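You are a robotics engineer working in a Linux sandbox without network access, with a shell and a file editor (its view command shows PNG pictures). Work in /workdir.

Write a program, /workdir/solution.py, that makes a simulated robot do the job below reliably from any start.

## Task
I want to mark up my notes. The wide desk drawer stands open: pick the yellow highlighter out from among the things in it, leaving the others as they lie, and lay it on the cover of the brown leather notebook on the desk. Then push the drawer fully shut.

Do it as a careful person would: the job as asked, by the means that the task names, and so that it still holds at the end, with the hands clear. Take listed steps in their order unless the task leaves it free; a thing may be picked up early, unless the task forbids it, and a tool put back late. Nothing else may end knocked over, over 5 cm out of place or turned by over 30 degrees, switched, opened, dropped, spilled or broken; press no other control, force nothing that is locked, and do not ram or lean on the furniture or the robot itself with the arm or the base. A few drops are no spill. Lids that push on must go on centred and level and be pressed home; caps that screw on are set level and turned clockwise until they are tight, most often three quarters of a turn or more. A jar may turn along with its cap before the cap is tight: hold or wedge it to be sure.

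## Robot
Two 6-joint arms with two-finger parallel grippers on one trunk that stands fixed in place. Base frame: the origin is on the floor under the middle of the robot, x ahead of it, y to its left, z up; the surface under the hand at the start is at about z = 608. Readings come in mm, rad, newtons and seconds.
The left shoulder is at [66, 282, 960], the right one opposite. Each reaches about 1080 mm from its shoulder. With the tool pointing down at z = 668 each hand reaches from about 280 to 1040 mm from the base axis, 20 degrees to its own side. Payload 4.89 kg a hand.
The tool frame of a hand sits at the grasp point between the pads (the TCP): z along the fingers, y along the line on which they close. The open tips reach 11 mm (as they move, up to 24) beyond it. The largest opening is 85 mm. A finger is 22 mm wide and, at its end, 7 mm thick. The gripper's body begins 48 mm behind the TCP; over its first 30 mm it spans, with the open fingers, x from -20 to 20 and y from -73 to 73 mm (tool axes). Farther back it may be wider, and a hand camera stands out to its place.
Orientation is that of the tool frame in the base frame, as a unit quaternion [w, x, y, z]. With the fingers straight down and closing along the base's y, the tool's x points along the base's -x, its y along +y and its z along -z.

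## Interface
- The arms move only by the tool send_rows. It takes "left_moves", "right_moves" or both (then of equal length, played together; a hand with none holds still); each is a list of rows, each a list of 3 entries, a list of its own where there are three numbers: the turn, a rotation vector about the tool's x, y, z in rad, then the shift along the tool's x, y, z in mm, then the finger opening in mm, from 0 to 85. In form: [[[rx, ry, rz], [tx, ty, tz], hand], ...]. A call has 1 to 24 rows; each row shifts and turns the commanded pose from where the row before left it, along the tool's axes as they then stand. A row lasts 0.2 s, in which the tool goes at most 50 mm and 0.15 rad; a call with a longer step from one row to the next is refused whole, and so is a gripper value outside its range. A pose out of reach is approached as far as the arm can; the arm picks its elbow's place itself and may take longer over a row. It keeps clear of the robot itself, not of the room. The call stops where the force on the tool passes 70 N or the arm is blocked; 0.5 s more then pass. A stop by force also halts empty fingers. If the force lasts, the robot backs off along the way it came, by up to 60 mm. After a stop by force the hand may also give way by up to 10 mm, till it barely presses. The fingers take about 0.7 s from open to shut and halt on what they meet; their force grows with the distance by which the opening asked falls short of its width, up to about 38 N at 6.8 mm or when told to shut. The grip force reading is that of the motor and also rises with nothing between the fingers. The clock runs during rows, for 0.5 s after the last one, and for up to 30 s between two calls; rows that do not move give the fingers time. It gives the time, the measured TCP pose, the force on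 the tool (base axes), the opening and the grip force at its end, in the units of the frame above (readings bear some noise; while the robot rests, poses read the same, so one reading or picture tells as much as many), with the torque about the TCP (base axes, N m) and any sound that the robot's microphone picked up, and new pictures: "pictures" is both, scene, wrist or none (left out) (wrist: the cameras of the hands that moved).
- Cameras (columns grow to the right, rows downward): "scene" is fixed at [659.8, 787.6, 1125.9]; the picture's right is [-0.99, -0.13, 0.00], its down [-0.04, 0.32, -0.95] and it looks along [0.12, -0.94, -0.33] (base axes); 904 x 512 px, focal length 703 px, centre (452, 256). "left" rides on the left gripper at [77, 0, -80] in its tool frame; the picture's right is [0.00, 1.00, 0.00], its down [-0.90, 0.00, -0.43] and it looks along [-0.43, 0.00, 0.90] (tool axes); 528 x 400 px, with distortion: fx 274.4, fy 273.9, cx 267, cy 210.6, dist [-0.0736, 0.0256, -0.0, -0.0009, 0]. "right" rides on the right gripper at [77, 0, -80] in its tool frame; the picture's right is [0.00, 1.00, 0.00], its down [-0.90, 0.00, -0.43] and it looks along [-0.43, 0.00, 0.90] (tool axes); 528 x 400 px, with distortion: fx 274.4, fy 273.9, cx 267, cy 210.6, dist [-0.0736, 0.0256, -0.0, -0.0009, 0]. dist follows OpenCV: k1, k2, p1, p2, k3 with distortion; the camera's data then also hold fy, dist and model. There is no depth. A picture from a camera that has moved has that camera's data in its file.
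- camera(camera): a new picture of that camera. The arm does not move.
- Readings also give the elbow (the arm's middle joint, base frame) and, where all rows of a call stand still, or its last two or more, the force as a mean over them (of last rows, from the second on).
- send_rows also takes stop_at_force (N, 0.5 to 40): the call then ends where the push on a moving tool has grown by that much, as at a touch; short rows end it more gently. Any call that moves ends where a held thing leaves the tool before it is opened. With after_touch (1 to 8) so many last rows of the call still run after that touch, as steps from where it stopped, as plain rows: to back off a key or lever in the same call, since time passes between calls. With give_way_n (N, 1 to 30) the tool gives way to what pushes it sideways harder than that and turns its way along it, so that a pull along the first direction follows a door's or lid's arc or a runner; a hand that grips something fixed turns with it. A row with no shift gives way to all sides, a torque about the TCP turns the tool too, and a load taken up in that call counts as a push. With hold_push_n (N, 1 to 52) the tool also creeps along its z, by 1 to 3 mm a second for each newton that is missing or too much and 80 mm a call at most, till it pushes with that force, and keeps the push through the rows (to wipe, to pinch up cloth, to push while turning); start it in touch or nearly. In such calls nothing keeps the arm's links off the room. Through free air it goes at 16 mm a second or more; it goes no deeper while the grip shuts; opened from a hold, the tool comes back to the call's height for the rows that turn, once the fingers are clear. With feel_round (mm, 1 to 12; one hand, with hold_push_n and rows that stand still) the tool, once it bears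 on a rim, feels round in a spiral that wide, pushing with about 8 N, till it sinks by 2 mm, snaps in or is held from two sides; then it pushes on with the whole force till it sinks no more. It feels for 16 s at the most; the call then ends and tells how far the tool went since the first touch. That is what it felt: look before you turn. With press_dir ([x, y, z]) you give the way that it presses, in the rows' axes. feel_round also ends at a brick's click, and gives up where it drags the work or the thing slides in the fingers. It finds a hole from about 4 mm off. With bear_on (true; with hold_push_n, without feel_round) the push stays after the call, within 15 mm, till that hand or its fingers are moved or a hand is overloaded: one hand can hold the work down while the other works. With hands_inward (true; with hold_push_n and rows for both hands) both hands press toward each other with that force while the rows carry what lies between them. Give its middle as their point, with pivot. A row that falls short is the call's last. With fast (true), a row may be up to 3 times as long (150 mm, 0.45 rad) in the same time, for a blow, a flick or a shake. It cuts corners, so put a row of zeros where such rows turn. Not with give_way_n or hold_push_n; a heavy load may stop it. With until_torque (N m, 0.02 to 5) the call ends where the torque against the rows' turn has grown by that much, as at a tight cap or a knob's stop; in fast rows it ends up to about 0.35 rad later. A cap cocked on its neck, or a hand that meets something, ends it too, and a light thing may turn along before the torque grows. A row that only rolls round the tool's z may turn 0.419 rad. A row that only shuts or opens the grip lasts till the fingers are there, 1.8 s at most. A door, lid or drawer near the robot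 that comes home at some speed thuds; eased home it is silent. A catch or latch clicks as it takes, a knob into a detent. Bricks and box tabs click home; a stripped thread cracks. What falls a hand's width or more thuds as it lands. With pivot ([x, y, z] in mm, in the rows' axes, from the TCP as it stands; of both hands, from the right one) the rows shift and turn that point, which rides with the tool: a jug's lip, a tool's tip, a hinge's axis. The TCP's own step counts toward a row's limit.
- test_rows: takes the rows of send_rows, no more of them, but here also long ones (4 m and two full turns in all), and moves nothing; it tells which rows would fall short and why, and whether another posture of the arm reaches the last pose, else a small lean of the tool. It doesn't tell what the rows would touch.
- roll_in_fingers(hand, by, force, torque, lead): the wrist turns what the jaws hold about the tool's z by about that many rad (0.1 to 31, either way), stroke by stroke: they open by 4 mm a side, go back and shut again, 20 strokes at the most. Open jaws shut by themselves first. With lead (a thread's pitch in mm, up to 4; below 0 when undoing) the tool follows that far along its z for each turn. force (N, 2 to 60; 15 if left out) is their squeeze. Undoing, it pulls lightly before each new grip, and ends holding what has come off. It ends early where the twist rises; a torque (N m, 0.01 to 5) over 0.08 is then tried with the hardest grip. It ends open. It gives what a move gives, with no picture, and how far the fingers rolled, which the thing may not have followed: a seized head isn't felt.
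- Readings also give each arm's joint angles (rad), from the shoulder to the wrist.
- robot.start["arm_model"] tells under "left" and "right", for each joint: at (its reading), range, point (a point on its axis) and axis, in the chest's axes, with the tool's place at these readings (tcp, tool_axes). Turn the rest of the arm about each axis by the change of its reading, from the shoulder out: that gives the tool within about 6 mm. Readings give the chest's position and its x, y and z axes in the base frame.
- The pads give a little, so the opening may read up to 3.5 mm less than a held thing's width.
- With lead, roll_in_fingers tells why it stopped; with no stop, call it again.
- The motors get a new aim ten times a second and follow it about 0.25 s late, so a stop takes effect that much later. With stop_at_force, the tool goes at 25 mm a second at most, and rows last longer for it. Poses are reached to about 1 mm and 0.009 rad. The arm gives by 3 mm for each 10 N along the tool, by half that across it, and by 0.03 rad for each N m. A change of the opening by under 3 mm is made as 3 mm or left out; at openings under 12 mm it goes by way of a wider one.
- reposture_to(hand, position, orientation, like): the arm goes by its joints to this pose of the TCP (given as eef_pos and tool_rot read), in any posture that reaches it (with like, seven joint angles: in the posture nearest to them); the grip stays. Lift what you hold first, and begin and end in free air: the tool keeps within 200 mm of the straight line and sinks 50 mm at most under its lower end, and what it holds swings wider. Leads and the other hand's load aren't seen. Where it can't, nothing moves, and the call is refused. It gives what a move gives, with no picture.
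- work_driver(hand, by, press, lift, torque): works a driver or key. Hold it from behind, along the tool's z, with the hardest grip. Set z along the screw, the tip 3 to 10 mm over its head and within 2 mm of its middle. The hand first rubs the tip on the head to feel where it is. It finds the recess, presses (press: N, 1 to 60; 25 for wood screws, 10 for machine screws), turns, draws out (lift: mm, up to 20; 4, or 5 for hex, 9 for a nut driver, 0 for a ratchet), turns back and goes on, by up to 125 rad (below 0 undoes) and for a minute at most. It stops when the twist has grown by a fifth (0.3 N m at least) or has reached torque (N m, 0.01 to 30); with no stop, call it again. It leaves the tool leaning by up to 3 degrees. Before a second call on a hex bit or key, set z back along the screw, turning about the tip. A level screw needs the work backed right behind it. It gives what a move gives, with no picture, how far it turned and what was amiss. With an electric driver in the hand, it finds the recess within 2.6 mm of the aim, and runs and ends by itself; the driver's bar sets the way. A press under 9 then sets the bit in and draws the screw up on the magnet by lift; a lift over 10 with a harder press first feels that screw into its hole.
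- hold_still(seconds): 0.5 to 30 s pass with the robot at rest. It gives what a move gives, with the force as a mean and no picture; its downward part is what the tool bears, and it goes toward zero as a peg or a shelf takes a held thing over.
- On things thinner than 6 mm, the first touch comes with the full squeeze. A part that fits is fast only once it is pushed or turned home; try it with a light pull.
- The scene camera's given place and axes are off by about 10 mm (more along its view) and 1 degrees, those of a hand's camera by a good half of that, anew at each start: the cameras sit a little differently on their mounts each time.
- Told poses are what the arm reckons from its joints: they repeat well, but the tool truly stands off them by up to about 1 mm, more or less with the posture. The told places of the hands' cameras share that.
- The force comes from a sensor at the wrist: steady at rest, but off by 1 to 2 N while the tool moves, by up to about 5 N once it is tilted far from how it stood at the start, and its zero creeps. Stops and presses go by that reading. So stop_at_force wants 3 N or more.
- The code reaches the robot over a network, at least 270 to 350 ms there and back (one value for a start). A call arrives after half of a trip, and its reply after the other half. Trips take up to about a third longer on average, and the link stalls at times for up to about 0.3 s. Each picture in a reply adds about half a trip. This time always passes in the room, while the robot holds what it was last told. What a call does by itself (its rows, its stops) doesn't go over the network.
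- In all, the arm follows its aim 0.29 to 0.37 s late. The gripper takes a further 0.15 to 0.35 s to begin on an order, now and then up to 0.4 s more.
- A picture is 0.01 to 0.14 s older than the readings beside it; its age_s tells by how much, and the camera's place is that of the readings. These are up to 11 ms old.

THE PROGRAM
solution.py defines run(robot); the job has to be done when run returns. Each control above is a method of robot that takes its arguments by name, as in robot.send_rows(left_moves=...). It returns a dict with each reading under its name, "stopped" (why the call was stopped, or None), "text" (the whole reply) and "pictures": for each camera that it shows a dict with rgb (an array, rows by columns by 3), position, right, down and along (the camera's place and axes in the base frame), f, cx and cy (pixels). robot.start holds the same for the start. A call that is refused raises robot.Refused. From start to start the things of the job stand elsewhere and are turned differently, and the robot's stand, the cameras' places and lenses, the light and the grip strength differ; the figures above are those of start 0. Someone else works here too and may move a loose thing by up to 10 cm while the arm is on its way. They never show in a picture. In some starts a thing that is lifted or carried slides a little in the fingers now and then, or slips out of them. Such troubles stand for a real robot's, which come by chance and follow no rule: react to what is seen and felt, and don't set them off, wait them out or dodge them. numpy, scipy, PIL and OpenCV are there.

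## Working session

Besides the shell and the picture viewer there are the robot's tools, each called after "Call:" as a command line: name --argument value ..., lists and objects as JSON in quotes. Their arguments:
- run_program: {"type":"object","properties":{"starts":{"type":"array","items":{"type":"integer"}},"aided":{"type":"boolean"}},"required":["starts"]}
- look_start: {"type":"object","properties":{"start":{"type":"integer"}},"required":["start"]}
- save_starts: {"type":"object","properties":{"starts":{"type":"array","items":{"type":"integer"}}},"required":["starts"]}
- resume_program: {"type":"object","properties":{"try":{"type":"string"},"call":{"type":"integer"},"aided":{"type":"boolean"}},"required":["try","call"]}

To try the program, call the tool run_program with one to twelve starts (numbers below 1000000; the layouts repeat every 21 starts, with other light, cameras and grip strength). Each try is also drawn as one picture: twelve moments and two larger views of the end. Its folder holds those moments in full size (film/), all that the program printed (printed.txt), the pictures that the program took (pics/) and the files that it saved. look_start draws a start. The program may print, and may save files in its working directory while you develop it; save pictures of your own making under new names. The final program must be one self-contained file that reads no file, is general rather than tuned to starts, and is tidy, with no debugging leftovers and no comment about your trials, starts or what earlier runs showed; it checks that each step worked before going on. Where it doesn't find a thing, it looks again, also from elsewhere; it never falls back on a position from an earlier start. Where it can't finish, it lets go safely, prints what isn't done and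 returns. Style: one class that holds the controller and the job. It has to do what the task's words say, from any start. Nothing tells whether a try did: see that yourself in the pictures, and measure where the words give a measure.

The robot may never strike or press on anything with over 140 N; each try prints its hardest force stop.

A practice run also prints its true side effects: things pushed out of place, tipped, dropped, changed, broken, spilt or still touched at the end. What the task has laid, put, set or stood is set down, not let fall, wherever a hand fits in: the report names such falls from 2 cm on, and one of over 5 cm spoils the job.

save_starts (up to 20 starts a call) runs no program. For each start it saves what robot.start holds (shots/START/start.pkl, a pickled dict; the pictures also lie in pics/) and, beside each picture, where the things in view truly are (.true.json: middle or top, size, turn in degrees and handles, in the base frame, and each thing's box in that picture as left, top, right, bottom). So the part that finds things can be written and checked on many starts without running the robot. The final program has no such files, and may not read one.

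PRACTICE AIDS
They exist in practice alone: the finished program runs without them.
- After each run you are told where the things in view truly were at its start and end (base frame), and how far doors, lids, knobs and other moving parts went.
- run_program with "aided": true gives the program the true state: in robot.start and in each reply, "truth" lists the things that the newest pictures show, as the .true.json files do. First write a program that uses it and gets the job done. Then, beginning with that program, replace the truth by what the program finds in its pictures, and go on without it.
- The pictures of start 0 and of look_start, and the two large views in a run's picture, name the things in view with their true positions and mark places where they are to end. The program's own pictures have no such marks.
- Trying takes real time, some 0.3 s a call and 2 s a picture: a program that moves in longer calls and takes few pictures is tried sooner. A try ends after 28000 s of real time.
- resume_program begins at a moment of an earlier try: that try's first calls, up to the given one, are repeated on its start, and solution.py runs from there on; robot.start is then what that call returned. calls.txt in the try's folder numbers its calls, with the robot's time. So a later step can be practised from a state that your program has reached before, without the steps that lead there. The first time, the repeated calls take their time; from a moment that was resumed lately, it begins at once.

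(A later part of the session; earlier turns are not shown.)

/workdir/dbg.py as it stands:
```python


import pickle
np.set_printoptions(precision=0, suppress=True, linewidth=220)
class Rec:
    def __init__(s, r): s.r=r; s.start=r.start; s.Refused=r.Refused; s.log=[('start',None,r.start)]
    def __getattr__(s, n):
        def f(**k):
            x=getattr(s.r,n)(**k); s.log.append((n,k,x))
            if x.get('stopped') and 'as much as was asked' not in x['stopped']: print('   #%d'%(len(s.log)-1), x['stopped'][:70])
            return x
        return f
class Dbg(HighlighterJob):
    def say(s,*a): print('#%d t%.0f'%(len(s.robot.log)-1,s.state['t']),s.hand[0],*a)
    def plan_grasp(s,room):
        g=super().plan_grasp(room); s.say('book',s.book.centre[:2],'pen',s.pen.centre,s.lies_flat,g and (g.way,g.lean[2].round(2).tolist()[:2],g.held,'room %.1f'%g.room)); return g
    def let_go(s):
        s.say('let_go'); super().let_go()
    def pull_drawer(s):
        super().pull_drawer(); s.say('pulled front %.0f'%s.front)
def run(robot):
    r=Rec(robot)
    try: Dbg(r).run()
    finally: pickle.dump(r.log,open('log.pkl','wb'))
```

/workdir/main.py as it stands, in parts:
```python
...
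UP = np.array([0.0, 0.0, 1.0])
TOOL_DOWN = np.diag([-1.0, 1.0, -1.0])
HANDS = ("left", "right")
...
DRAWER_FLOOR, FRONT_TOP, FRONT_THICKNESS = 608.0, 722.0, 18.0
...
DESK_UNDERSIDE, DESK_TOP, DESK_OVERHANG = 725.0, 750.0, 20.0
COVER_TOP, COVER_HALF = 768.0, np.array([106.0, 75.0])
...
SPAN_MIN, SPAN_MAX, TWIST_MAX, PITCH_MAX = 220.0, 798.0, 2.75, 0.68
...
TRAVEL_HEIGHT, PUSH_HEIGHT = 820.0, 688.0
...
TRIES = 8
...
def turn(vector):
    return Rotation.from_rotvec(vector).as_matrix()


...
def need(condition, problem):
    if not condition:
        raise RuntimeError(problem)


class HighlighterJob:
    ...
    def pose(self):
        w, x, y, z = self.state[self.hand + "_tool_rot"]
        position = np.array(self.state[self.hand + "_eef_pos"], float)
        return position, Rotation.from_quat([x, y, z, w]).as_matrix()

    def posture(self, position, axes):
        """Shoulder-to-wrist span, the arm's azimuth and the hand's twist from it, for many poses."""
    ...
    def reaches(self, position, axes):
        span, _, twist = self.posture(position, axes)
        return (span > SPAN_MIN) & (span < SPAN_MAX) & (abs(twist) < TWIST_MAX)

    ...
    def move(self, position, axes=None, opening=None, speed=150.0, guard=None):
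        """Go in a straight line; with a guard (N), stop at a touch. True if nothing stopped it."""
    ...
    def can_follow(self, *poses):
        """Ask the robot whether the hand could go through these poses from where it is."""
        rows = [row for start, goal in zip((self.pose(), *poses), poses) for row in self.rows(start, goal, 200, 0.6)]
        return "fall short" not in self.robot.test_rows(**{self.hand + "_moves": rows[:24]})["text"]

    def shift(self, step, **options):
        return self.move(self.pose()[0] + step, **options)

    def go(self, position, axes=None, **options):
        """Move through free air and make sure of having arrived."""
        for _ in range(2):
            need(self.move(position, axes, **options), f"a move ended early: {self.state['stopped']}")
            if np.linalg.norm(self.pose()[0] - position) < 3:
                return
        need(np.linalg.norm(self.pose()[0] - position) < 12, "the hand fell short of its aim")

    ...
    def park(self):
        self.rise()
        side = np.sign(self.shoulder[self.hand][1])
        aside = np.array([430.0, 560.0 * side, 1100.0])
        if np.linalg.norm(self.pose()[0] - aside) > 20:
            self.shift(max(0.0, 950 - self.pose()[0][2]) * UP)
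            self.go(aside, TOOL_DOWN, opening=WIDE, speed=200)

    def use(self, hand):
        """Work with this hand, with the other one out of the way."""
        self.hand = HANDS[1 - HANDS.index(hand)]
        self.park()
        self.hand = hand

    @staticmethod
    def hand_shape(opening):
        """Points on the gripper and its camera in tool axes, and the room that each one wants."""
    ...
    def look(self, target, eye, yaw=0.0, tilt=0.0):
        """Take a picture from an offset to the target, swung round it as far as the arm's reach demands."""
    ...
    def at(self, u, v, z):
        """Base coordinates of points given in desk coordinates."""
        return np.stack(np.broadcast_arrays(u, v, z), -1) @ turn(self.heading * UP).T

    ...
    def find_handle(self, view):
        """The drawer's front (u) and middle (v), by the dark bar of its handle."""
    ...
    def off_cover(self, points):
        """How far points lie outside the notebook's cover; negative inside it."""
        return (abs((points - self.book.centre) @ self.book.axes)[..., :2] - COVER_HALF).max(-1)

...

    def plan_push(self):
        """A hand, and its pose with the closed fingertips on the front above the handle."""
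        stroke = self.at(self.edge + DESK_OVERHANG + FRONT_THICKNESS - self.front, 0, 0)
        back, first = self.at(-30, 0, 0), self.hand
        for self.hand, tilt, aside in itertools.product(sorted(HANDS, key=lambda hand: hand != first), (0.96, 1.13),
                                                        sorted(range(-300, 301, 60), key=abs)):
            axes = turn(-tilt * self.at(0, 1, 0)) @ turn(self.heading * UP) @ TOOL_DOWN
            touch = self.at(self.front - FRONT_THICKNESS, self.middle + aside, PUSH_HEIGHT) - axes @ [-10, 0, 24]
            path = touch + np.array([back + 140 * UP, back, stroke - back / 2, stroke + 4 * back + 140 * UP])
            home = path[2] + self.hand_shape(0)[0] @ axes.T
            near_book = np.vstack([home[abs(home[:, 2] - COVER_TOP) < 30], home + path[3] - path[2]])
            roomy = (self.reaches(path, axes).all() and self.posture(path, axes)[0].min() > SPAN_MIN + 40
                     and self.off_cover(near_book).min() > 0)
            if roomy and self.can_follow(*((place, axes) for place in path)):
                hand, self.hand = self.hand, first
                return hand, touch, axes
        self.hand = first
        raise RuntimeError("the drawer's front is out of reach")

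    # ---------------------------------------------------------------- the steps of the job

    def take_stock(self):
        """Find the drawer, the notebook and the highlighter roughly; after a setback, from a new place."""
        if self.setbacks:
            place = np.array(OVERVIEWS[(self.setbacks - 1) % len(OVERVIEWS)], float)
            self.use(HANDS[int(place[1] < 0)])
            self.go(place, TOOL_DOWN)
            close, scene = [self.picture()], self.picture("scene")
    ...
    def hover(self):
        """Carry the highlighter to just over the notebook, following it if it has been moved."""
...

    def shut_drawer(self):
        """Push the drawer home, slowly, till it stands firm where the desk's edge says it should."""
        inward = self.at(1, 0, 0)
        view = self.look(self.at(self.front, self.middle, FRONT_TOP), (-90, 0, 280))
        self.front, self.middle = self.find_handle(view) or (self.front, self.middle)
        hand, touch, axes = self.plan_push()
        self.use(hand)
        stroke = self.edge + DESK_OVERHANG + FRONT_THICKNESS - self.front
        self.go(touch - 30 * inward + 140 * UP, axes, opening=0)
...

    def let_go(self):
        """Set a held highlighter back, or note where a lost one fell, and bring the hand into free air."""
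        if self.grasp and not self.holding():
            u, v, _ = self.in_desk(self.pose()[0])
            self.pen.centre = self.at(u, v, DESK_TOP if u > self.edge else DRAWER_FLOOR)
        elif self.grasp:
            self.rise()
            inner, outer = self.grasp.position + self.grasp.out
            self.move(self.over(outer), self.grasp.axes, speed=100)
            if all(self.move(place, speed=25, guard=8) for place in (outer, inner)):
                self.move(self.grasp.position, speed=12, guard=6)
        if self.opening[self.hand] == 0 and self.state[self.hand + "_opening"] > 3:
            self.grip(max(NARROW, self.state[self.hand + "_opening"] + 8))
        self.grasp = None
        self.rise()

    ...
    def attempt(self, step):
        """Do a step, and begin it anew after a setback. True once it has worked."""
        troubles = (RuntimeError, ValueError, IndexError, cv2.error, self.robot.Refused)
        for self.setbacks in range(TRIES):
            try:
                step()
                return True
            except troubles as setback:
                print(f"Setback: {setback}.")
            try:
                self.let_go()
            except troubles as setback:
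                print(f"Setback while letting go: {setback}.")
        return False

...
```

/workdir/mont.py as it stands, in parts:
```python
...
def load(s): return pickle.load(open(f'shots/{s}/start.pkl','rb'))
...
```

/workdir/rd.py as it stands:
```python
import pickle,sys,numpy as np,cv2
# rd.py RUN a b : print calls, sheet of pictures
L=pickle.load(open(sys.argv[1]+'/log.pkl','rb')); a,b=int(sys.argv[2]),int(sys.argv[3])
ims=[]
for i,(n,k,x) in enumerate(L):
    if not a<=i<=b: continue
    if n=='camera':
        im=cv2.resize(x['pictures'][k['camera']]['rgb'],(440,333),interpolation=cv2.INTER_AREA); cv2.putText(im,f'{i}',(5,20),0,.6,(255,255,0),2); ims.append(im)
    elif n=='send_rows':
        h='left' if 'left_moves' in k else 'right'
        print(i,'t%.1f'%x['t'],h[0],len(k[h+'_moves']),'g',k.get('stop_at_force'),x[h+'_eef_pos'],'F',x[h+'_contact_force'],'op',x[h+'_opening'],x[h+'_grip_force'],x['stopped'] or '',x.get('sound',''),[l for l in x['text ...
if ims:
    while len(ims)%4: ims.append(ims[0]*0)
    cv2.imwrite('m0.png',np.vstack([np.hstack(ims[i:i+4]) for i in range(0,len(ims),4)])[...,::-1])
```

View /workdir/runs/010_start29/film.png

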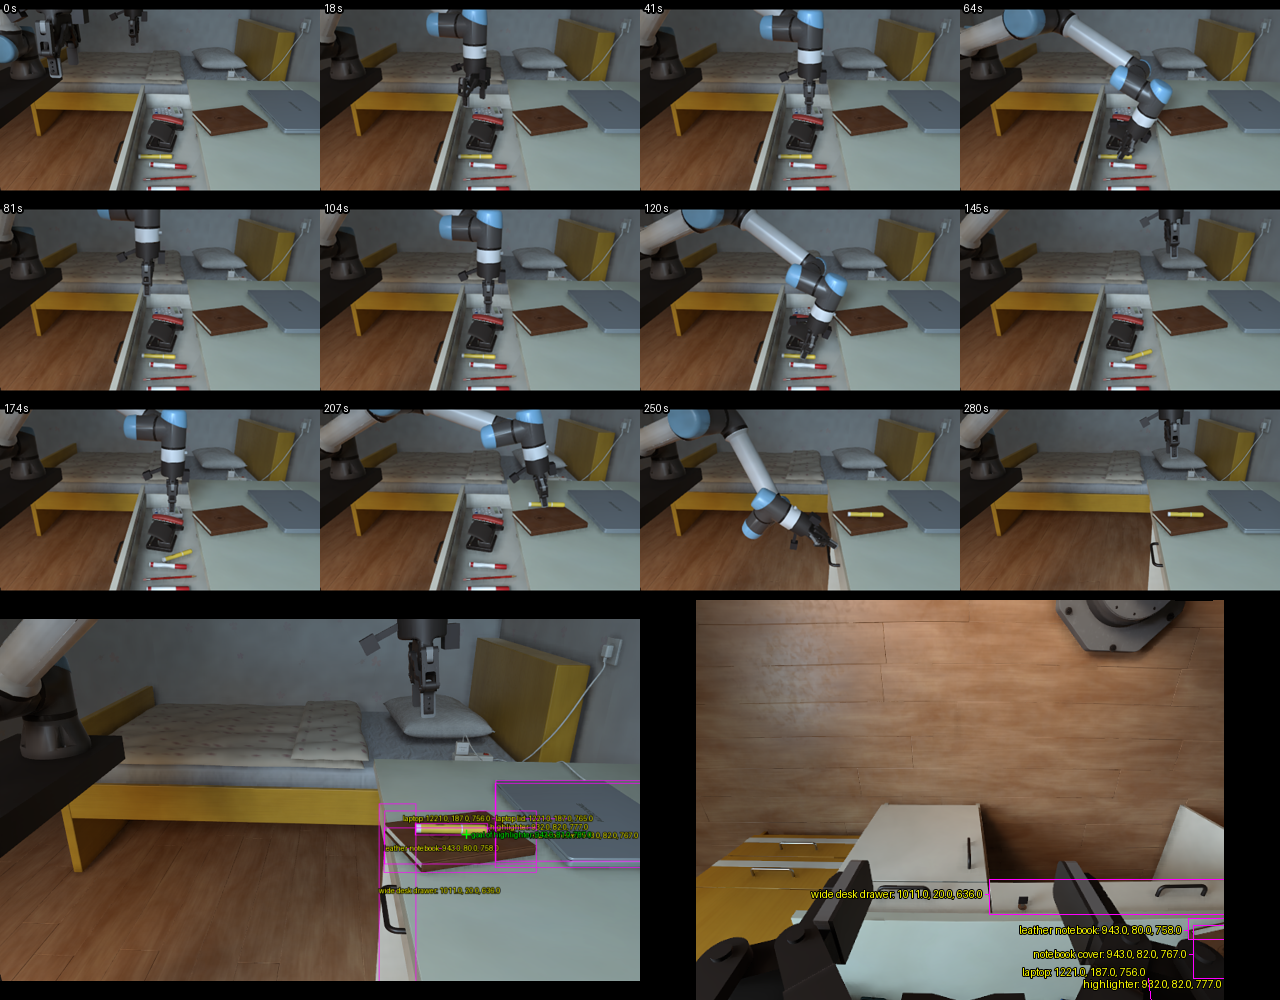

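```bash
cd /workdir && sed -n 38,48p runs/010_start29/calls.txt | cut -c1-150; cat > replay.py <<'EOF'


class Replay(Rec):
    def __init__(s, r, log):
        s.r=r; s.start=log[0][2]; s.Refused=r.Refused; s.log=[log[0]]; s.old=log
    def __getattr__(s, n):
        def f(**k):
            i=len(s.log)
            if i<len(s.old):
                assert s.old[i][0]==n,(i,n,s.old[i][0]); x=s.old[i][2]
            else: x=getattr(s.r,n)(**k)
            s.log.append((n,k,x)); return x
        return f
def run(robot):
    r=Replay(robot,pickle.load(open('/workdir/runs/010_start29/log.pkl','rb'))[:43])
    try: Dbg(r).run()
    finally: pickle.dump(r.log,open('log.pkl','wb'))
EOF
cat main.py dbg.py replay.py > solution.py; wc -l runs/010_start29/calls.txt; python3 -c "
import pickle
L=pickle.load(open('runs/010_start29/log.pkl','rb')); print(len(L)); print([(i,x[0]) for i,x in enumerate(L)][36:46])"
```

```text
38 62.2 s camera
39 64.1 s send_rows
40 66.4 s send_rows
41 67.6 s send_rows
42 69.9 s send_rows
43 70.2 s test_rows
44 71.9 s send_rows
45 72.2 s camera
46 72.7 s test_rows
47 75.4 s send_rows
48 75.8 s camera
176 runs/010_start29/calls.txt
177
[(36, 'send_rows'), (37, 'send_rows'), (38, 'camera'), (39, 'send_rows'), (40, 'send_rows'), (41, 'send_rows'), (42, 'send_rows'), (43, 'test_rows'), (44, 'send_rows'), (45, 'camera')]
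```

Call:
resume_program --try "010_start29" --call 42 --aided true

```text
start 29: the program ran to its end; ended at 223 s after 87 calls; force stops 0; side effects: none; picture: runs/011_start29/film.png
truly, at the start (base frame, mm): highlighter middle [688.0, 48.0, 616.0], turned 2.0 degrees; leather notebook middle [943.0, 80.0, 758.0], turned 108.0 degrees; wide desk drawer middle [751.0, 20.0, 636.0], slid to 260.0 (shut 0.0, open 340.0); stapler arm middle [731.0, 280.0, 649.0], turned to -0.0 degrees (shut 0.0, open 9.0); hole punch lever middle [700.0, 152.0, 666.0], turned to -0.0 degrees (shut 0.0, open 16.0); stapler middle [730.0, 280.0, 624.0], turned -9.0 degrees; calculator middle [730.0, 420.0, 618.0], turned -83.0 degrees; wide desk drawer key middle [605.0, -414.0, 685.0], turned to -0.0 degrees (shut 0.0, open 90.0); hole punch middle [710.0, 150.0, 627.0], turned -102.0 degrees; glue stick middle [683.0, -183.0, 620.0], turned -75.0 degrees
truly, at the end (base frame, mm): highlighter middle [940.0, 80.0, 777.0], turned 120.0 degrees; leather notebook middle [943.0, 80.0, 758.0], turned 108.0 degrees; wide desk drawer middle [1011.0, 20.0, 636.0], slid to -0.0 (shut 0.0, open 340.0); notebook cover middle [943.0, 82.0, 767.0], turned to -0.0 degrees (shut 0.0, open 170.0); laptop lid middle [1221.0, 187.0, 765.0], turned to -0.0 degrees (shut 0.0, open 110.0); laptop middle [1221.0, 187.0, 756.0], turned -87.0 degrees
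truly, parts that move: wide desk drawer slides from 0 (shut) to 340 (open) mm: 260 at the start, 0 to 260 on the way, -0 at the end; stapler arm turns from 0 (shut) to 9 (open) degrees: -0 at the start, -0 to -0 on the way, -0 at the end; hole punch lever turns from 0 (shut) to 16 (open) degrees: -0 at the start, -0 to -0 on the way, -0 at the end; wide desk drawer key turns from 0 (shut) to 90 (open) degrees: -0 at the start, -0 to -0 on the way, -0 at the end; notebook cover turns from 0 (shut) to 170 (open) degrees: -0 at the start, -0 to -0 on the way, -0 at the end; laptop lid turns from 0 (shut) to 110 (open) degrees: -0 at the start, -0 to -0 on the way, -0 at the end
#27 t29 l book [939.  82.] pen [691.  49. 616.] True (1, [-0.42, -0.1], array([11.,  0., 27.]), 'room 4.4')
Setback: the highlighter slipped out on the way up.
#42 t70 l let_go
#70 t106 l book [939.  82.] pen [704.  51. 616.] True (1, [-0.34, 0.0], array([11.,  0., 24.]), 'room 3.9')
Done: the highlighter lies on the notebook and the drawer is shut.
```

```bash
cd /workdir && cp main.py main_v3.py && python3 - <<'EOF'
s=open('main.py').read()
old=s[s.index("    def plan_push(self):"):s.index("    # ---------------------------------------------------------------- the steps of the job")]
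new='''    def stroke(self):
        """How far the drawer has to go till it is shut."""
        return self.edge + DESK_OVERHANG + FRONT_THICKNESS - self.front

    def plan_push(self):
        """The hand's pose with its closed fingertips on the front above the handle; None if out of reach."""
        stroke, back = self.at(self.stroke(), 0, 0), self.at(-30, 0, 0)
        for tilt, aside in itertools.product((0.96, 1.13), sorted(range(-300, 301, 60), key=abs)):
            axes = turn(-tilt * self.at(0, 1, 0)) @ turn(self.heading * UP) @ TOOL_DOWN
            touch = self.at(self.front - FRONT_THICKNESS, self.middle + aside, PUSH_HEIGHT) - axes @ [-10, 0, 24]
            path = touch + np.array([back + 140 * UP, back, stroke - back / 2, stroke + 4 * back + 140 * UP])
            home = path[2] + self.hand_shape(0)[0] @ axes.T
            near_book = np.vstack([home[abs(home[:, 2] - COVER_TOP) < 30], home + path[3] - path[2]])
            roomy = (self.reaches(path, axes).all() and self.posture(path, axes)[0].min() > SPAN_MIN + 40
                     and self.off_cover(near_book).min() > 0)
            if roomy and self.can_follow(*((place, axes) for place in path)):
                return touch, axes
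        return None

'''
s=s.replace(old,new)
old=s[s.index("    def shut_drawer(self):"):s.index("    def let_go(self):")]
new='''    def press_home(self, touch, axes):
        """Push the front from the place of touch till it stands firm; give the depth, and whether it does."""
        inward, stroke = self.at(1, 0, 0), self.stroke()
        idle = self.state[self.hand + "_contact_force"]

        def depth():
            return (self.pose()[0] - touch) @ inward

        def force():
            return inward @ np.subtract(idle, self.state[self.hand + "_contact_force"])

        sliding = stroke > 40 and self.move(touch + 15 * inward, axes, speed=15)
        firm = np.clip(force() + 10, 45, 55) if sliding else 50
        self.move(touch + (stroke - 6) * inward, axes, speed=25 if sliding else 10, guard=15)
        for _ in range(40):
            if force() > firm or depth() > stroke + 15 or not self.shift(1.5 * inward):
                break
        return depth(), force() > firm or bool(self.state["stopped"])

    def shut_drawer(self):
        """Push the drawer home, slowly, and see that it stays where the desk's edge says it should."""
        inward = self.at(1, 0, 0)
        view = self.look(self.at(self.front, self.middle, FRONT_TOP), (-90, 0, 280))
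        self.front, self.middle = self.find_handle(view) or (self.front, self.middle)
        push = self.plan_push()
        if push is None:
            self.use(self.other_hand())
            push = self.plan_push()
        need(push, "the drawer's front is out of reach")
        touch, axes = push
        self.go(touch - 30 * inward + 140 * UP, axes, opening=0)
        need(self.move(touch - 30 * inward, axes, speed=25, guard=8), "the hand met something before the drawer")
        depth, firm = self.press_home(touch, axes)
        self.front += max(depth, 0)
        self.shift(-20 * inward, speed=30)
        self.go(touch + (depth - 120) * inward, axes, speed=80)
        self.shift(140 * UP, speed=100)
        need(firm and abs(self.stroke()) < 10, "the drawer did not come home")
        seen = self.find_handle(self.look(self.at(self.edge, self.middle, FRONT_TOP), (-110, 0, 260)))
        self.front = seen[0] if seen else self.front
        need(self.stroke() < 10, "the drawer stands open again")

'''
s=s.replace(old,new)
s=s.replace('''    def use(self, hand):
        """Work with this hand, with the other one out of the way."""
        self.hand = HANDS[1 - HANDS.index(hand)]
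        self.park()
        self.hand = hand
''','''    def other_hand(self):
        return HANDS[1 - HANDS.index(self.hand)]

    def use(self, hand):
        """Work with this hand, with the other one out of the way."""
        if hand == self.hand:
            self.hand = self.other_hand()
        self.park()
        self.hand = hand
''')
s=s.replace('''        for self.setbacks in range(TRIES):
            try:
''','''        for setbacks in range(TRIES):
            self.setbacks = setbacks
            try:
''')
open('main.py','w').write(s)
EOF
awk 'length>120' main.py | wc -l; python3 -m pyflakes main.py 2>&1 | head; python3 - <<'EOF'
import re
s=open('/workdir/main.py').read()
for n in set(re.findall(r'\b[A-Z][A-Z_]{2,}\b',s))|set(re.findall(r'def (\w+)',s)):
    if len(re.findall(r'\b'+n+r'\b',s))<2: print('once',n)
EOF
cat > fault.py <<'EOF'


class Fault(Dbg):
    f1=f2=f3=False
    def take_stock(s):
        if not s.f1:
            s.f1=True; raise RuntimeError('injected: first look failed')
        super().take_stock(); s.say('stock head %.2f front %.0f mid %.0f'%(s.heading,s.front,s.middle))
    def lay(s):
        if not s.f2:
            s.f2=True; s.hover(); raise RuntimeError('injected: cannot lay')
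        super().lay()
    def plan_push(s):
        if not s.f3:
            s.f3=True; s.say('injected: no push'); return None
        p=super().plan_push(); s.say('push',p and p[0]); return p
def run(robot):
    r=Rec(robot)
    try: Fault(r).run()
    finally: pickle.dump(r.log,open('log.pkl','wb'))
EOF
cat main.py dbg.py fault.py > solution.py
```

```text
0
python3.13: No module named pyflakes
once MORPH_OPEN
once INTER_NEAREST
once MORPH_GRADIENT
once __init__
once MORPH_CLOSE
once BORDER_CONSTANT
once BORDER_REPLICATE
once CC_STAT_AREA
```

Call:
run_program --starts '[26,27,32,43]' --aided true

```text
start 26: the program ran to its end; ended at 436 s after 315 calls; force stops 0; side effects: none; picture: runs/012_start26/film.png
truly, at the start (base frame, mm): highlighter middle [784.0, -2.0, 616.0], turned 1.0 degrees; leather notebook middle [938.0, 24.0, 758.0], turned -70.0 degrees; wide desk drawer middle [751.0, -30.0, 636.0], slid to 260.0 (shut 0.0, open 340.0); wide desk drawer key middle [605.0, -464.0, 685.0], turned to -0.0 degrees (shut 0.0, open 90.0); glue stick middle [683.0, -233.0, 620.0], turned -75.0 degrees; hole punch lever middle [700.0, 102.0, 666.0], turned to -0.0 degrees (shut 0.0, open 16.0); index card middle [740.0, -330.0, 609.0], turned -118.0 degrees; marker pen middle [730.0, -167.0, 616.0], turned 93.0 degrees
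truly, at the end (base frame, mm): highlighter middle [614.0, -22.0, 617.0], turned 0.0 degrees; leather notebook middle [938.0, 24.0, 758.0], turned -70.0 degrees; wide desk drawer middle [678.0, -30.0, 636.0], slid to 333.1 (shut 0.0, open 340.0); hole punch lever middle [627.0, 102.0, 666.0], turned to -0.0 degrees (shut 0.0, open 16.0); marker pen middle [657.0, -53.0, 616.0], turned 86.0 degrees; marker cap middle [706.0, -56.0, 616.0], turned 86.0 degrees; pencil middle [667.0, -110.0, 612.0], turned 8.0 degrees; hole punch middle [637.0, 100.0, 627.0], turned -102.0 degrees; marker pen middle [657.0, -167.0, 617.0], turned 93.0 degrees; marker cap middle [706.0, -165.0, 617.0], turned 93.0 degrees; pen middle [797.0, 100.0, 613.0], turned -76.0 degrees; pencil middle [827.0, -120.0, 612.0], turned -65.0 degrees; notebook cover middle [938.0, 22.0, 767.0], turned to -0.0 degrees (shut 0.0, open 170.0); glue stick middle [610.0, -233.0, 620.0], turned -75.0 degrees; pen middle [847.0, 80.0, 613.0], turned -95.0 degrees; stapler arm middle [658.0, 230.0, 649.0], turned to -0.0 degrees (shut 0.0, open 9.0)
truly, parts that move: wide desk drawer slides from 0 (shut) to 340 (open) mm: 260 at the start, 260 to 333.1 on the way, 333.1 at the end; wide desk drawer key turns from 0 (shut) to 90 (open) degrees: -0 at the start, -0 to -0 on the way, -0 at the end; hole punch lever turns from 0 (shut) to 16 (open) degrees: -0 at the start, -0 to -0 on the way, -0 at the end; notebook cover turns from 0 (shut) to 170 (open) degrees: -0 at the start, -0 to -0 on the way, -0 at the end; stapler arm turns from 0 (shut) to 9 (open) degrees: -0 at the start, -0 to -0 on the way, -0 at the end; laptop lid turns from 0 (shut) to 110 (open) degrees: -0 at the start, -0 to -0 on the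 way, -0 at the end; left mouse button slides from 0 (shut) to 1 (open) mm: -0 at the start, -0 to -0 on the way, -0 at the end
Setback: injected: first look failed.
#0 t0 l let_go
#5 t6 l stock head 0.00 front 607 mid -32
#33 t35 l book [937.  23.] pen [789.  -0. 616.] True (1, [0.34, 0.0], array([-6.,  0., 22.]), 'room 5.6')
Setback: injected: cannot lay.
#51 t80 l let_go
#86 t133 l book [937.  23.] pen [789.   0. 616.] True (1, [0.34, 0.0], array([-6.,  0., 22.]), 'room 11.2')
Setback: the highlighter has moved.
#93 t155 l let_go
Setback: the highlighter is not to be seen.
#126 t199 l let_go
#182 t266 l book [937.  23.] pen [691. -21. 614.] False (-1, [0.26, 0.1], array([35.,  0., 11.]), 'room -0.5')
#188 t294 l pulled front 535
Setback: the highlighter is not where it was.
#212 t321 l let_go
Setback: the highlighter is not where it was.
#246 t355 l let_go
Setback: the drawer's front is not in sight.
#282 t396 r let_go
Setback: the highlighter is not where it was.
#315 t436 l let_go
Not done: the highlighter is not on the notebook, and the drawer is still open.

start 27: the program ran to its end; ended at 271 s after 148 calls; force stops 0; side effects: none; picture: runs/012_start27/film.png
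truly, at the start (base frame, mm): highlighter middle [730.0, 0.0, 617.0], turned 9.0 degrees; leather notebook middle [925.0, -75.0, 758.0], turned 154.0 degrees; wide desk drawer middle [751.0, -30.0, 636.0], slid to 260.0 (shut 0.0, open 340.0); wide desk drawer key middle [605.0, -464.0, 685.0], turned to -0.0 degrees (shut 0.0, open 90.0); hole punch lever middle [700.0, 102.0, 666.0], turned to -0.0 degrees (shut 0.0, open 16.0); stapler arm middle [731.0, 230.0, 649.0], turned to -0.0 degrees (shut 0.0, open 9.0); glue stick middle [683.0, -233.0, 620.0], turned -75.0 degrees; index card middle [740.0, -330.0, 609.0], turned -118.0 degrees; hole punch middle [710.0, 100.0, 627.0], turned -102.0 degrees; stapler middle [730.0, 230.0, 624.0], turned -9.0 degrees; marker pen middle [730.0, -167.0, 616.0], turned 93.0 degrees
truly, at the end (base frame, mm): highlighter middle [923.0, -72.0, 777.0], turned -140.0 degrees; leather notebook middle [925.0, -75.0, 758.0], turned 154.0 degrees; wide desk drawer middle [1011.0, -30.0, 636.0], slid to -0.0 (shut 0.0, open 340.0); notebook cover middle [923.0, -74.0, 767.0], turned to -0.0 degrees (shut 0.0, open 170.0)
truly, parts that move: wide desk drawer slides from 0 (shut) to 340 (open) mm: 260 at the start, -0 to 260 on the way, -0 at the end; wide desk drawer key turns from 0 (shut) to 90 (open) degrees: -0 at the start, -0 to -0 on the way, -0 at the end; hole punch lever turns from 0 (shut) to 16 (open) degrees: -0 at the start, -0 to -0 on the way, -0 at the end; stapler arm turns from 0 (shut) to 9 (open) degrees: -0 at the start, -0 to -0 on the way, -0 at the end; notebook cover turns from 0 (shut) to 170 (open) degrees: -0 at the start, -0 to -0 on the way, -0 at the end
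Setback: injected: first look failed.
#0 t0 l let_go
#7 t12 r stock head 0.00 front 613 mid -28
#35 t42 r book [921. -72.] pen [733.   0. 616.] True (1, [-0.09, 0.0], array([12.,  0., 18.]), 'room 4.4')
Setback: injected: cannot lay.
#53 t91 r let_go
#88 t144 r book [921. -72.] pen [733.  -0. 616.] True (1, [-0.17, 0.0], array([ 0.,  0., 18.]), 'room 5.7')
#116 t207 r injected: no push
#120 t214 l push [562. -30. 694.]
Done: the highlighter lies on the notebook and the drawer is shut.

start 32: the program ran to its end; ended at 296 s after 156 calls; force stops 0; side effects: none; picture: runs/012_start32/film.png
truly, at the start (base frame, mm): highlighter middle [516.0, 516.0, 617.0], turned 54.0 degrees; leather notebook middle [761.0, 520.0, 758.0], turned 36.0 degrees; wide desk drawer middle [552.0, 510.0, 636.0], slid to 260.0 (shut 0.0, open 340.0); wide desk drawer key middle [756.0, 100.0, 685.0], turned to -0.0 degrees (shut 0.0, open 90.0); hole punch lever middle [423.0, 567.0, 666.0], turned to -0.0 degrees (shut 0.0, open 16.0); stapler arm middle [355.0, 680.0, 649.0], turned to -0.0 degrees (shut 0.0, open 9.0); hole punch middle [431.0, 573.0, 627.0], turned -57.0 degrees; glue stick middle [648.0, 319.0, 620.0], turned -30.0 degrees
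truly, at the end (base frame, mm): highlighter middle [806.0, 519.0, 777.0], turned 40.0 degrees; leather notebook middle [812.0, 520.0, 758.0], turned 35.0 degrees; wide desk drawer middle [735.0, 694.0, 636.0], slid to -0.0 (shut 0.0, open 340.0); notebook cover middle [813.0, 521.0, 767.0], turned to -0.0 degrees (shut 0.0, open 170.0); memory stick middle [1031.0, 588.0, 754.0], turned 25.0 degrees; eraser middle [1025.0, 663.0, 755.0], turned -37.0 degrees; wide desk drawer key middle [940.0, 283.0, 685.0], turned to -0.0 degrees (shut 0.0, open 90.0); mouse battery cover middle [1125.0, 555.0, 777.0], turned -37.0 degrees; left mouse button middle [1142.0, 601.0, 775.0], slid to -0.0 (shut 0.0, open 1.0); mouse middle [1138.0, 573.0, 759.0], turned -37.0 degrees
truly, parts that move: wide desk drawer slides from 0 (shut) to 340 (open) mm: 260 at the start, -0 to 260 on the way, -0 at the end; wide desk drawer key turns from 0 (shut) to 90 (open) degrees: -0 at the start, -0 to -0 on the way, -0 at the end; hole punch lever turns from 0 (shut) to 16 (open) degrees: -0 at the start, -0 to -0 on the way, -0 at the end; stapler arm turns from 0 (shut) to 9 (open) degrees: -0 at the start, -0 to -0 on the way, -0 at the end; notebook cover turns from 0 (shut) to 170 (open) degrees: -0 at the start, -0 to -0 on the way, -0 at the end; left mouse button slides from 0 (shut) to 1 (open) mm: -0 at the start, -0 to -0 on the way, -0 at the end
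Setback: injected: first look failed.
#0 t0 l let_go
#5 t10 l stock head 0.78 front 610 mid -24
#33 t44 l book [760. 518.] pen [518. 520. 616.] True (-1, [-0.09, 0.0], array([12.,  0., 18.]), 'room 4.0')
Setback: injected: cannot lay.
#53 t94 l let_go
#88 t151 l book [808. 521.] pen [518. 520. 616.] True (-1, [-0.09, 0.0], array([12.,  0., 18.]), 'room 3.5')
#116 t213 l injected: no push
#118 t217 r push None
Setback: the drawer's front is out of reach.
#118 t217 r let_go
#122 t226 r push None
#127 t236 l push [501. 294. 694.]
Done: the highlighter lies on the notebook and the drawer is shut.

start 43: the program ran to its end; ended at 333 s after 193 calls; force stops 0; side effects: none; picture: runs/012_start43/film.png
truly, at the start (base frame, mm): highlighter middle [587.0, -516.0, 617.0], turned -36.0 degrees; leather notebook middle [674.0, -722.0, 758.0], turned -67.0 degrees; wide desk drawer middle [581.0, -552.0, 636.0], slid to 260.0 (shut 0.0, open 340.0); notebook cover middle [674.0, -724.0, 767.0], turned to -0.0 degrees (shut 0.0, open 170.0); marker pen middle [469.0, -634.0, 616.0], turned 48.0 degrees; marker pen middle [550.0, -554.0, 616.0], turned 41.0 degrees; glue stick middle [389.0, -647.0, 620.0], turned -120.0 degrees; pencil middle [516.0, -601.0, 612.0], turned -37.0 degrees; hole punch lever middle [638.0, -423.0, 666.0], turned to -0.0 degrees (shut 0.0, open 16.0); marker cap middle [505.0, -667.0, 616.0], turned 48.0 degrees; marker cap middle [582.0, -590.0, 616.0], turned 41.0 degrees; hole punch middle [644.0, -431.0, 627.0], turned -147.0 degrees
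truly, at the end (base frame, mm): highlighter middle [671.0, -716.0, 777.0], turned -50.0 degrees; leather notebook middle [674.0, -722.0, 758.0], turned -67.0 degrees; wide desk drawer middle [765.0, -735.0, 636.0], slid to -0.0 (shut 0.0, open 340.0); notebook cover middle [674.0, -724.0, 767.0], turned to -0.0 degrees (shut 0.0, open 170.0); hole punch lever middle [822.0, -606.0, 666.0], turned to -0.0 degrees (shut 0.0, open 16.0); marker pen middle [734.0, -737.0, 617.0], turned 41.0 degrees; marker pen middle [653.0, -818.0, 617.0], turned 48.0 degrees; pencil middle [700.0, -785.0, 612.0], turned -37.0 degrees; glue stick middle [573.0, -831.0, 621.0], turned -120.0 degrees; marker cap middle [766.0, -774.0, 617.0], turned 41.0 degrees; marker cap middle [689.0, -851.0, 617.0], turned 48.0 degrees; memory stick middle [659.0, -1031.0, 754.0], turned -65.0 degrees; hole punch middle [827.0, -615.0, 627.0], turned -147.0 degrees; eraser middle [734.0, -1024.0, 755.0], turned -127.0 degrees
truly, parts that move: wide desk drawer slides from 0 (shut) to 340 (open) mm: 260 at the start, -0 to 260 on the way, -0 at the end; notebook cover turns from 0 (shut) to 170 (open) degrees: -0 at the start, -0 to -0 on the way, -0 at the end; hole punch lever turns from 0 (shut) to 16 (open) degrees: -0 at the start, -0 to -0 on the way, -0 at the end; stapler arm turns from 0 (shut) to 9 (open) degrees: -0 at the start, -0 to -0 on the way, -0 at the end
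Setback: injected: first look failed.
#0 t0 l let_go
Setback: the drawer's front is not in sight.
#5 t5 l let_go
#10 t14 r stock head -0.77 front 669 mid 9
#38 t43 r book [ 676. -721.] pen [ 593. -518.  616.] True (1, [0.0, -0.1], array([ 0.,  0., 18.]), 'room 6.2')
Setback: the highlighter has moved.
#45 t69 r let_go
#74 t99 r book [ 676. -721.] pen [ 666. -571.  616.] True (1, [0.42, 0.0], array([-16.,   0.,  28.]), 'room 5.9')
Setback: injected: cannot lay.
#92 t142 r let_go
#127 t196 r book [ 676. -721.] pen [ 665. -572.  616.] True (1, [0.42, 0.0], array([-16.,   0.,  28.]), 'room 7.7')
#155 t255 r injected: no push
#157 t259 l push None
Setback: the drawer's front is out of reach.
#157 t259 l let_go
#161 t268 l push None
#165 t277 r push [ 526. -341.  694.]
Done: the highlighter lies on the notebook and the drawer is shut.
```

```bash
cd /workdir && python3 rd.py runs/012_start26 88 128 | cut -c1-100 | head -30; cp m0.png m1.png; python3 rd.py runs/012_start26 150 212 | cut -c1-100 | tail -22
```

```text
89 t150.4 l 24 g 5 [776.2, -2.5, 709.9] F [-0.9, 0.5, -0.5] op 26.0 0.0   
90 t151.6 l 1 g 5 [776.1, -2.3, 704.8] F [-0.9, 0.5, -0.3] op 26.0 0.1   
92 t154.9 l 9 g 5 [776.2, -1.9, 670.2] F [-0.8, 0.4, -0.5] op 26.0 0.1   
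94 t158.3 l 10 g None [775.9, -1.4, 820.1] F [-0.9, 0.5, -1.1] op 26.0 0.1   
96 t160.9 l 3 g None [735.6, -0.6, 846.3] F [0.5, 0.1, -0.4] op 85.3 0.0   
100 t164.3 l 5 g None [684.8, -29.7, 969.9] F [-0.1, 0.2, -0.4] op 85.3 0.0   
103 t167.7 l 8 g None [684.8, 190.4, 970.6] F [0.0, -0.1, -0.3] op 85.3 0.0   
106 t172.3 l 14 g None [659.6, -227.6, 963.0] F [0.1, 0.4, -0.2] op 85.3 0.0   
107 t173.5 l 1 g None [663.0, -226.9, 965.7] F [-0.3, 0.8, -0.4] op 85.3 0.0   
110 t177.5 l 11 g None [883.3, 10.5, 994.4] F [0.0, 0.0, -0.2] op 85.3 0.0   
113 t181.7 l 7 g None [913.2, 202.6, 1007.5] F [-0.5, 0.2, -0.4] op 85.3 0.1   
116 t187.0 l 13 g None [838.8, -159.9, 960.4] F [-0.9, 1.1, -0.6] op 85.3 0.0   
119 t190.7 l 9 g None [643.4, -28.2, 862.0] F [-1.0, 0.7, -1.7] op 85.3 0.1   
122 t194.1 l 8 g None [643.6, 189.6, 861.3] F [-1.4, 0.9, -0.9] op 85.3 0.1   
125 t198.9 l 15 g None [645.4, -249.9, 861.5] F [-1.1, 0.9, -0.7] op 85.3 0.1   
128 t202.6 l 9 g None [735.7, -0.3, 847.0] F [-0.5, -0.1, -0.3] op 85.3 0.2   
159 t244.8 l 13 g None [853.1, 37.2, 987.7] F [-0.3, 0.4, -0.7] op 85.3 0.0   
162 t248.5 l 9 g None [637.8, -21.9, 871.9] F [-0.4, 0.9, -0.8] op 85.3 0.0   
165 t251.1 l 3 g None [664.3, -23.2, 881.5] F [0.0, 0.4, 0.0] op 85.3 0.1   
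168 t254.1 l 6 g None [680.7, 14.6, 825.9] F [-0.1, 0.6, 0.0] op 85.3 0.1   
171 t257.1 l 6 g None [774.8, 22.9, 826.3] F [-0.1, 0.6, 0.1] op 85.3 0.1   
174 t260.6 l 4 g None [774.2, -66.6, 828.5] F [0.1, 0.5, -0.5] op 85.3 0.1   
177 t263.7 l 5 g None [681.7, -58.8, 826.2] F [0.7, 0.6, -0.3] op 85.3 0.0   
180 t266.5 l 5 g None [729.0, -22.3, 821.5] F [0.1, 0.3, -0.2] op 85.3 0.0   
183 t277.0 l 4 g None [630.3, -30.8, 830.0] F [0.6, 0.6, -0.2] op 0.0 32.2   
184 t282.1 l 21 g 5 [630.6, -30.1, 729.1] F [0.0, 0.5, 0.1] op 0.0 32.4   
185 t285.4 l 11 g None [612.2, -29.8, 728.9] F [22.1, -3.0, -0.3] op 0.0 29.8   
186 t289.7 l 17 g 15 [545.7, -29.7, 728.7] F [21.8, -0.1, -1.6] op 0.0 30.0   
187 t292.2 l 3 g None [555.4, -30.2, 730.0] F [-0.2, 0.1, -0.3] op 0.0 32.3   
188 t294.4 l 6 g None [555.6, -30.7, 819.6] F [0.0, 0.2, -0.4] op 0.0 32.2   
190 t298.1 l 12 g None [853.5, 35.8, 987.7] F [-0.4, 0.9, -0.6] op 85.3 0.0   
193 t302.2 l 11 g None [565.0, -20.6, 869.5] F [-0.6, 1.0, -0.1] op 85.3 0.1   
196 t304.9 l 3 g None [591.7, -22.3, 880.2] F [-0.1, 0.4, -0.4] op 85.3 0.2   
199 t307.9 l 6 g None [608.7, 15.0, 824.4] F [0.2, 0.1, 0.1] op 85.3 0.0   
202 t311.0 l 6 g None [701.5, 23.3, 824.1] F [-0.2, 0.6, -0.5] op 85.3 0.0   
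205 t314.3 l 3 g None [702.1, -66.4, 825.6] F [-0.1, 0.7, -0.2] op 85.3 0.1   
208 t318.1 l 5 g None [608.3, -58.7, 823.8] F [0.1, 0.7, -0.5] op 85.3 0.0   
211 t320.9 l 5 g None [656.6, -21.0, 819.6] F [-0.1, 0.4, -0.4] op 85.3 0.0   
```

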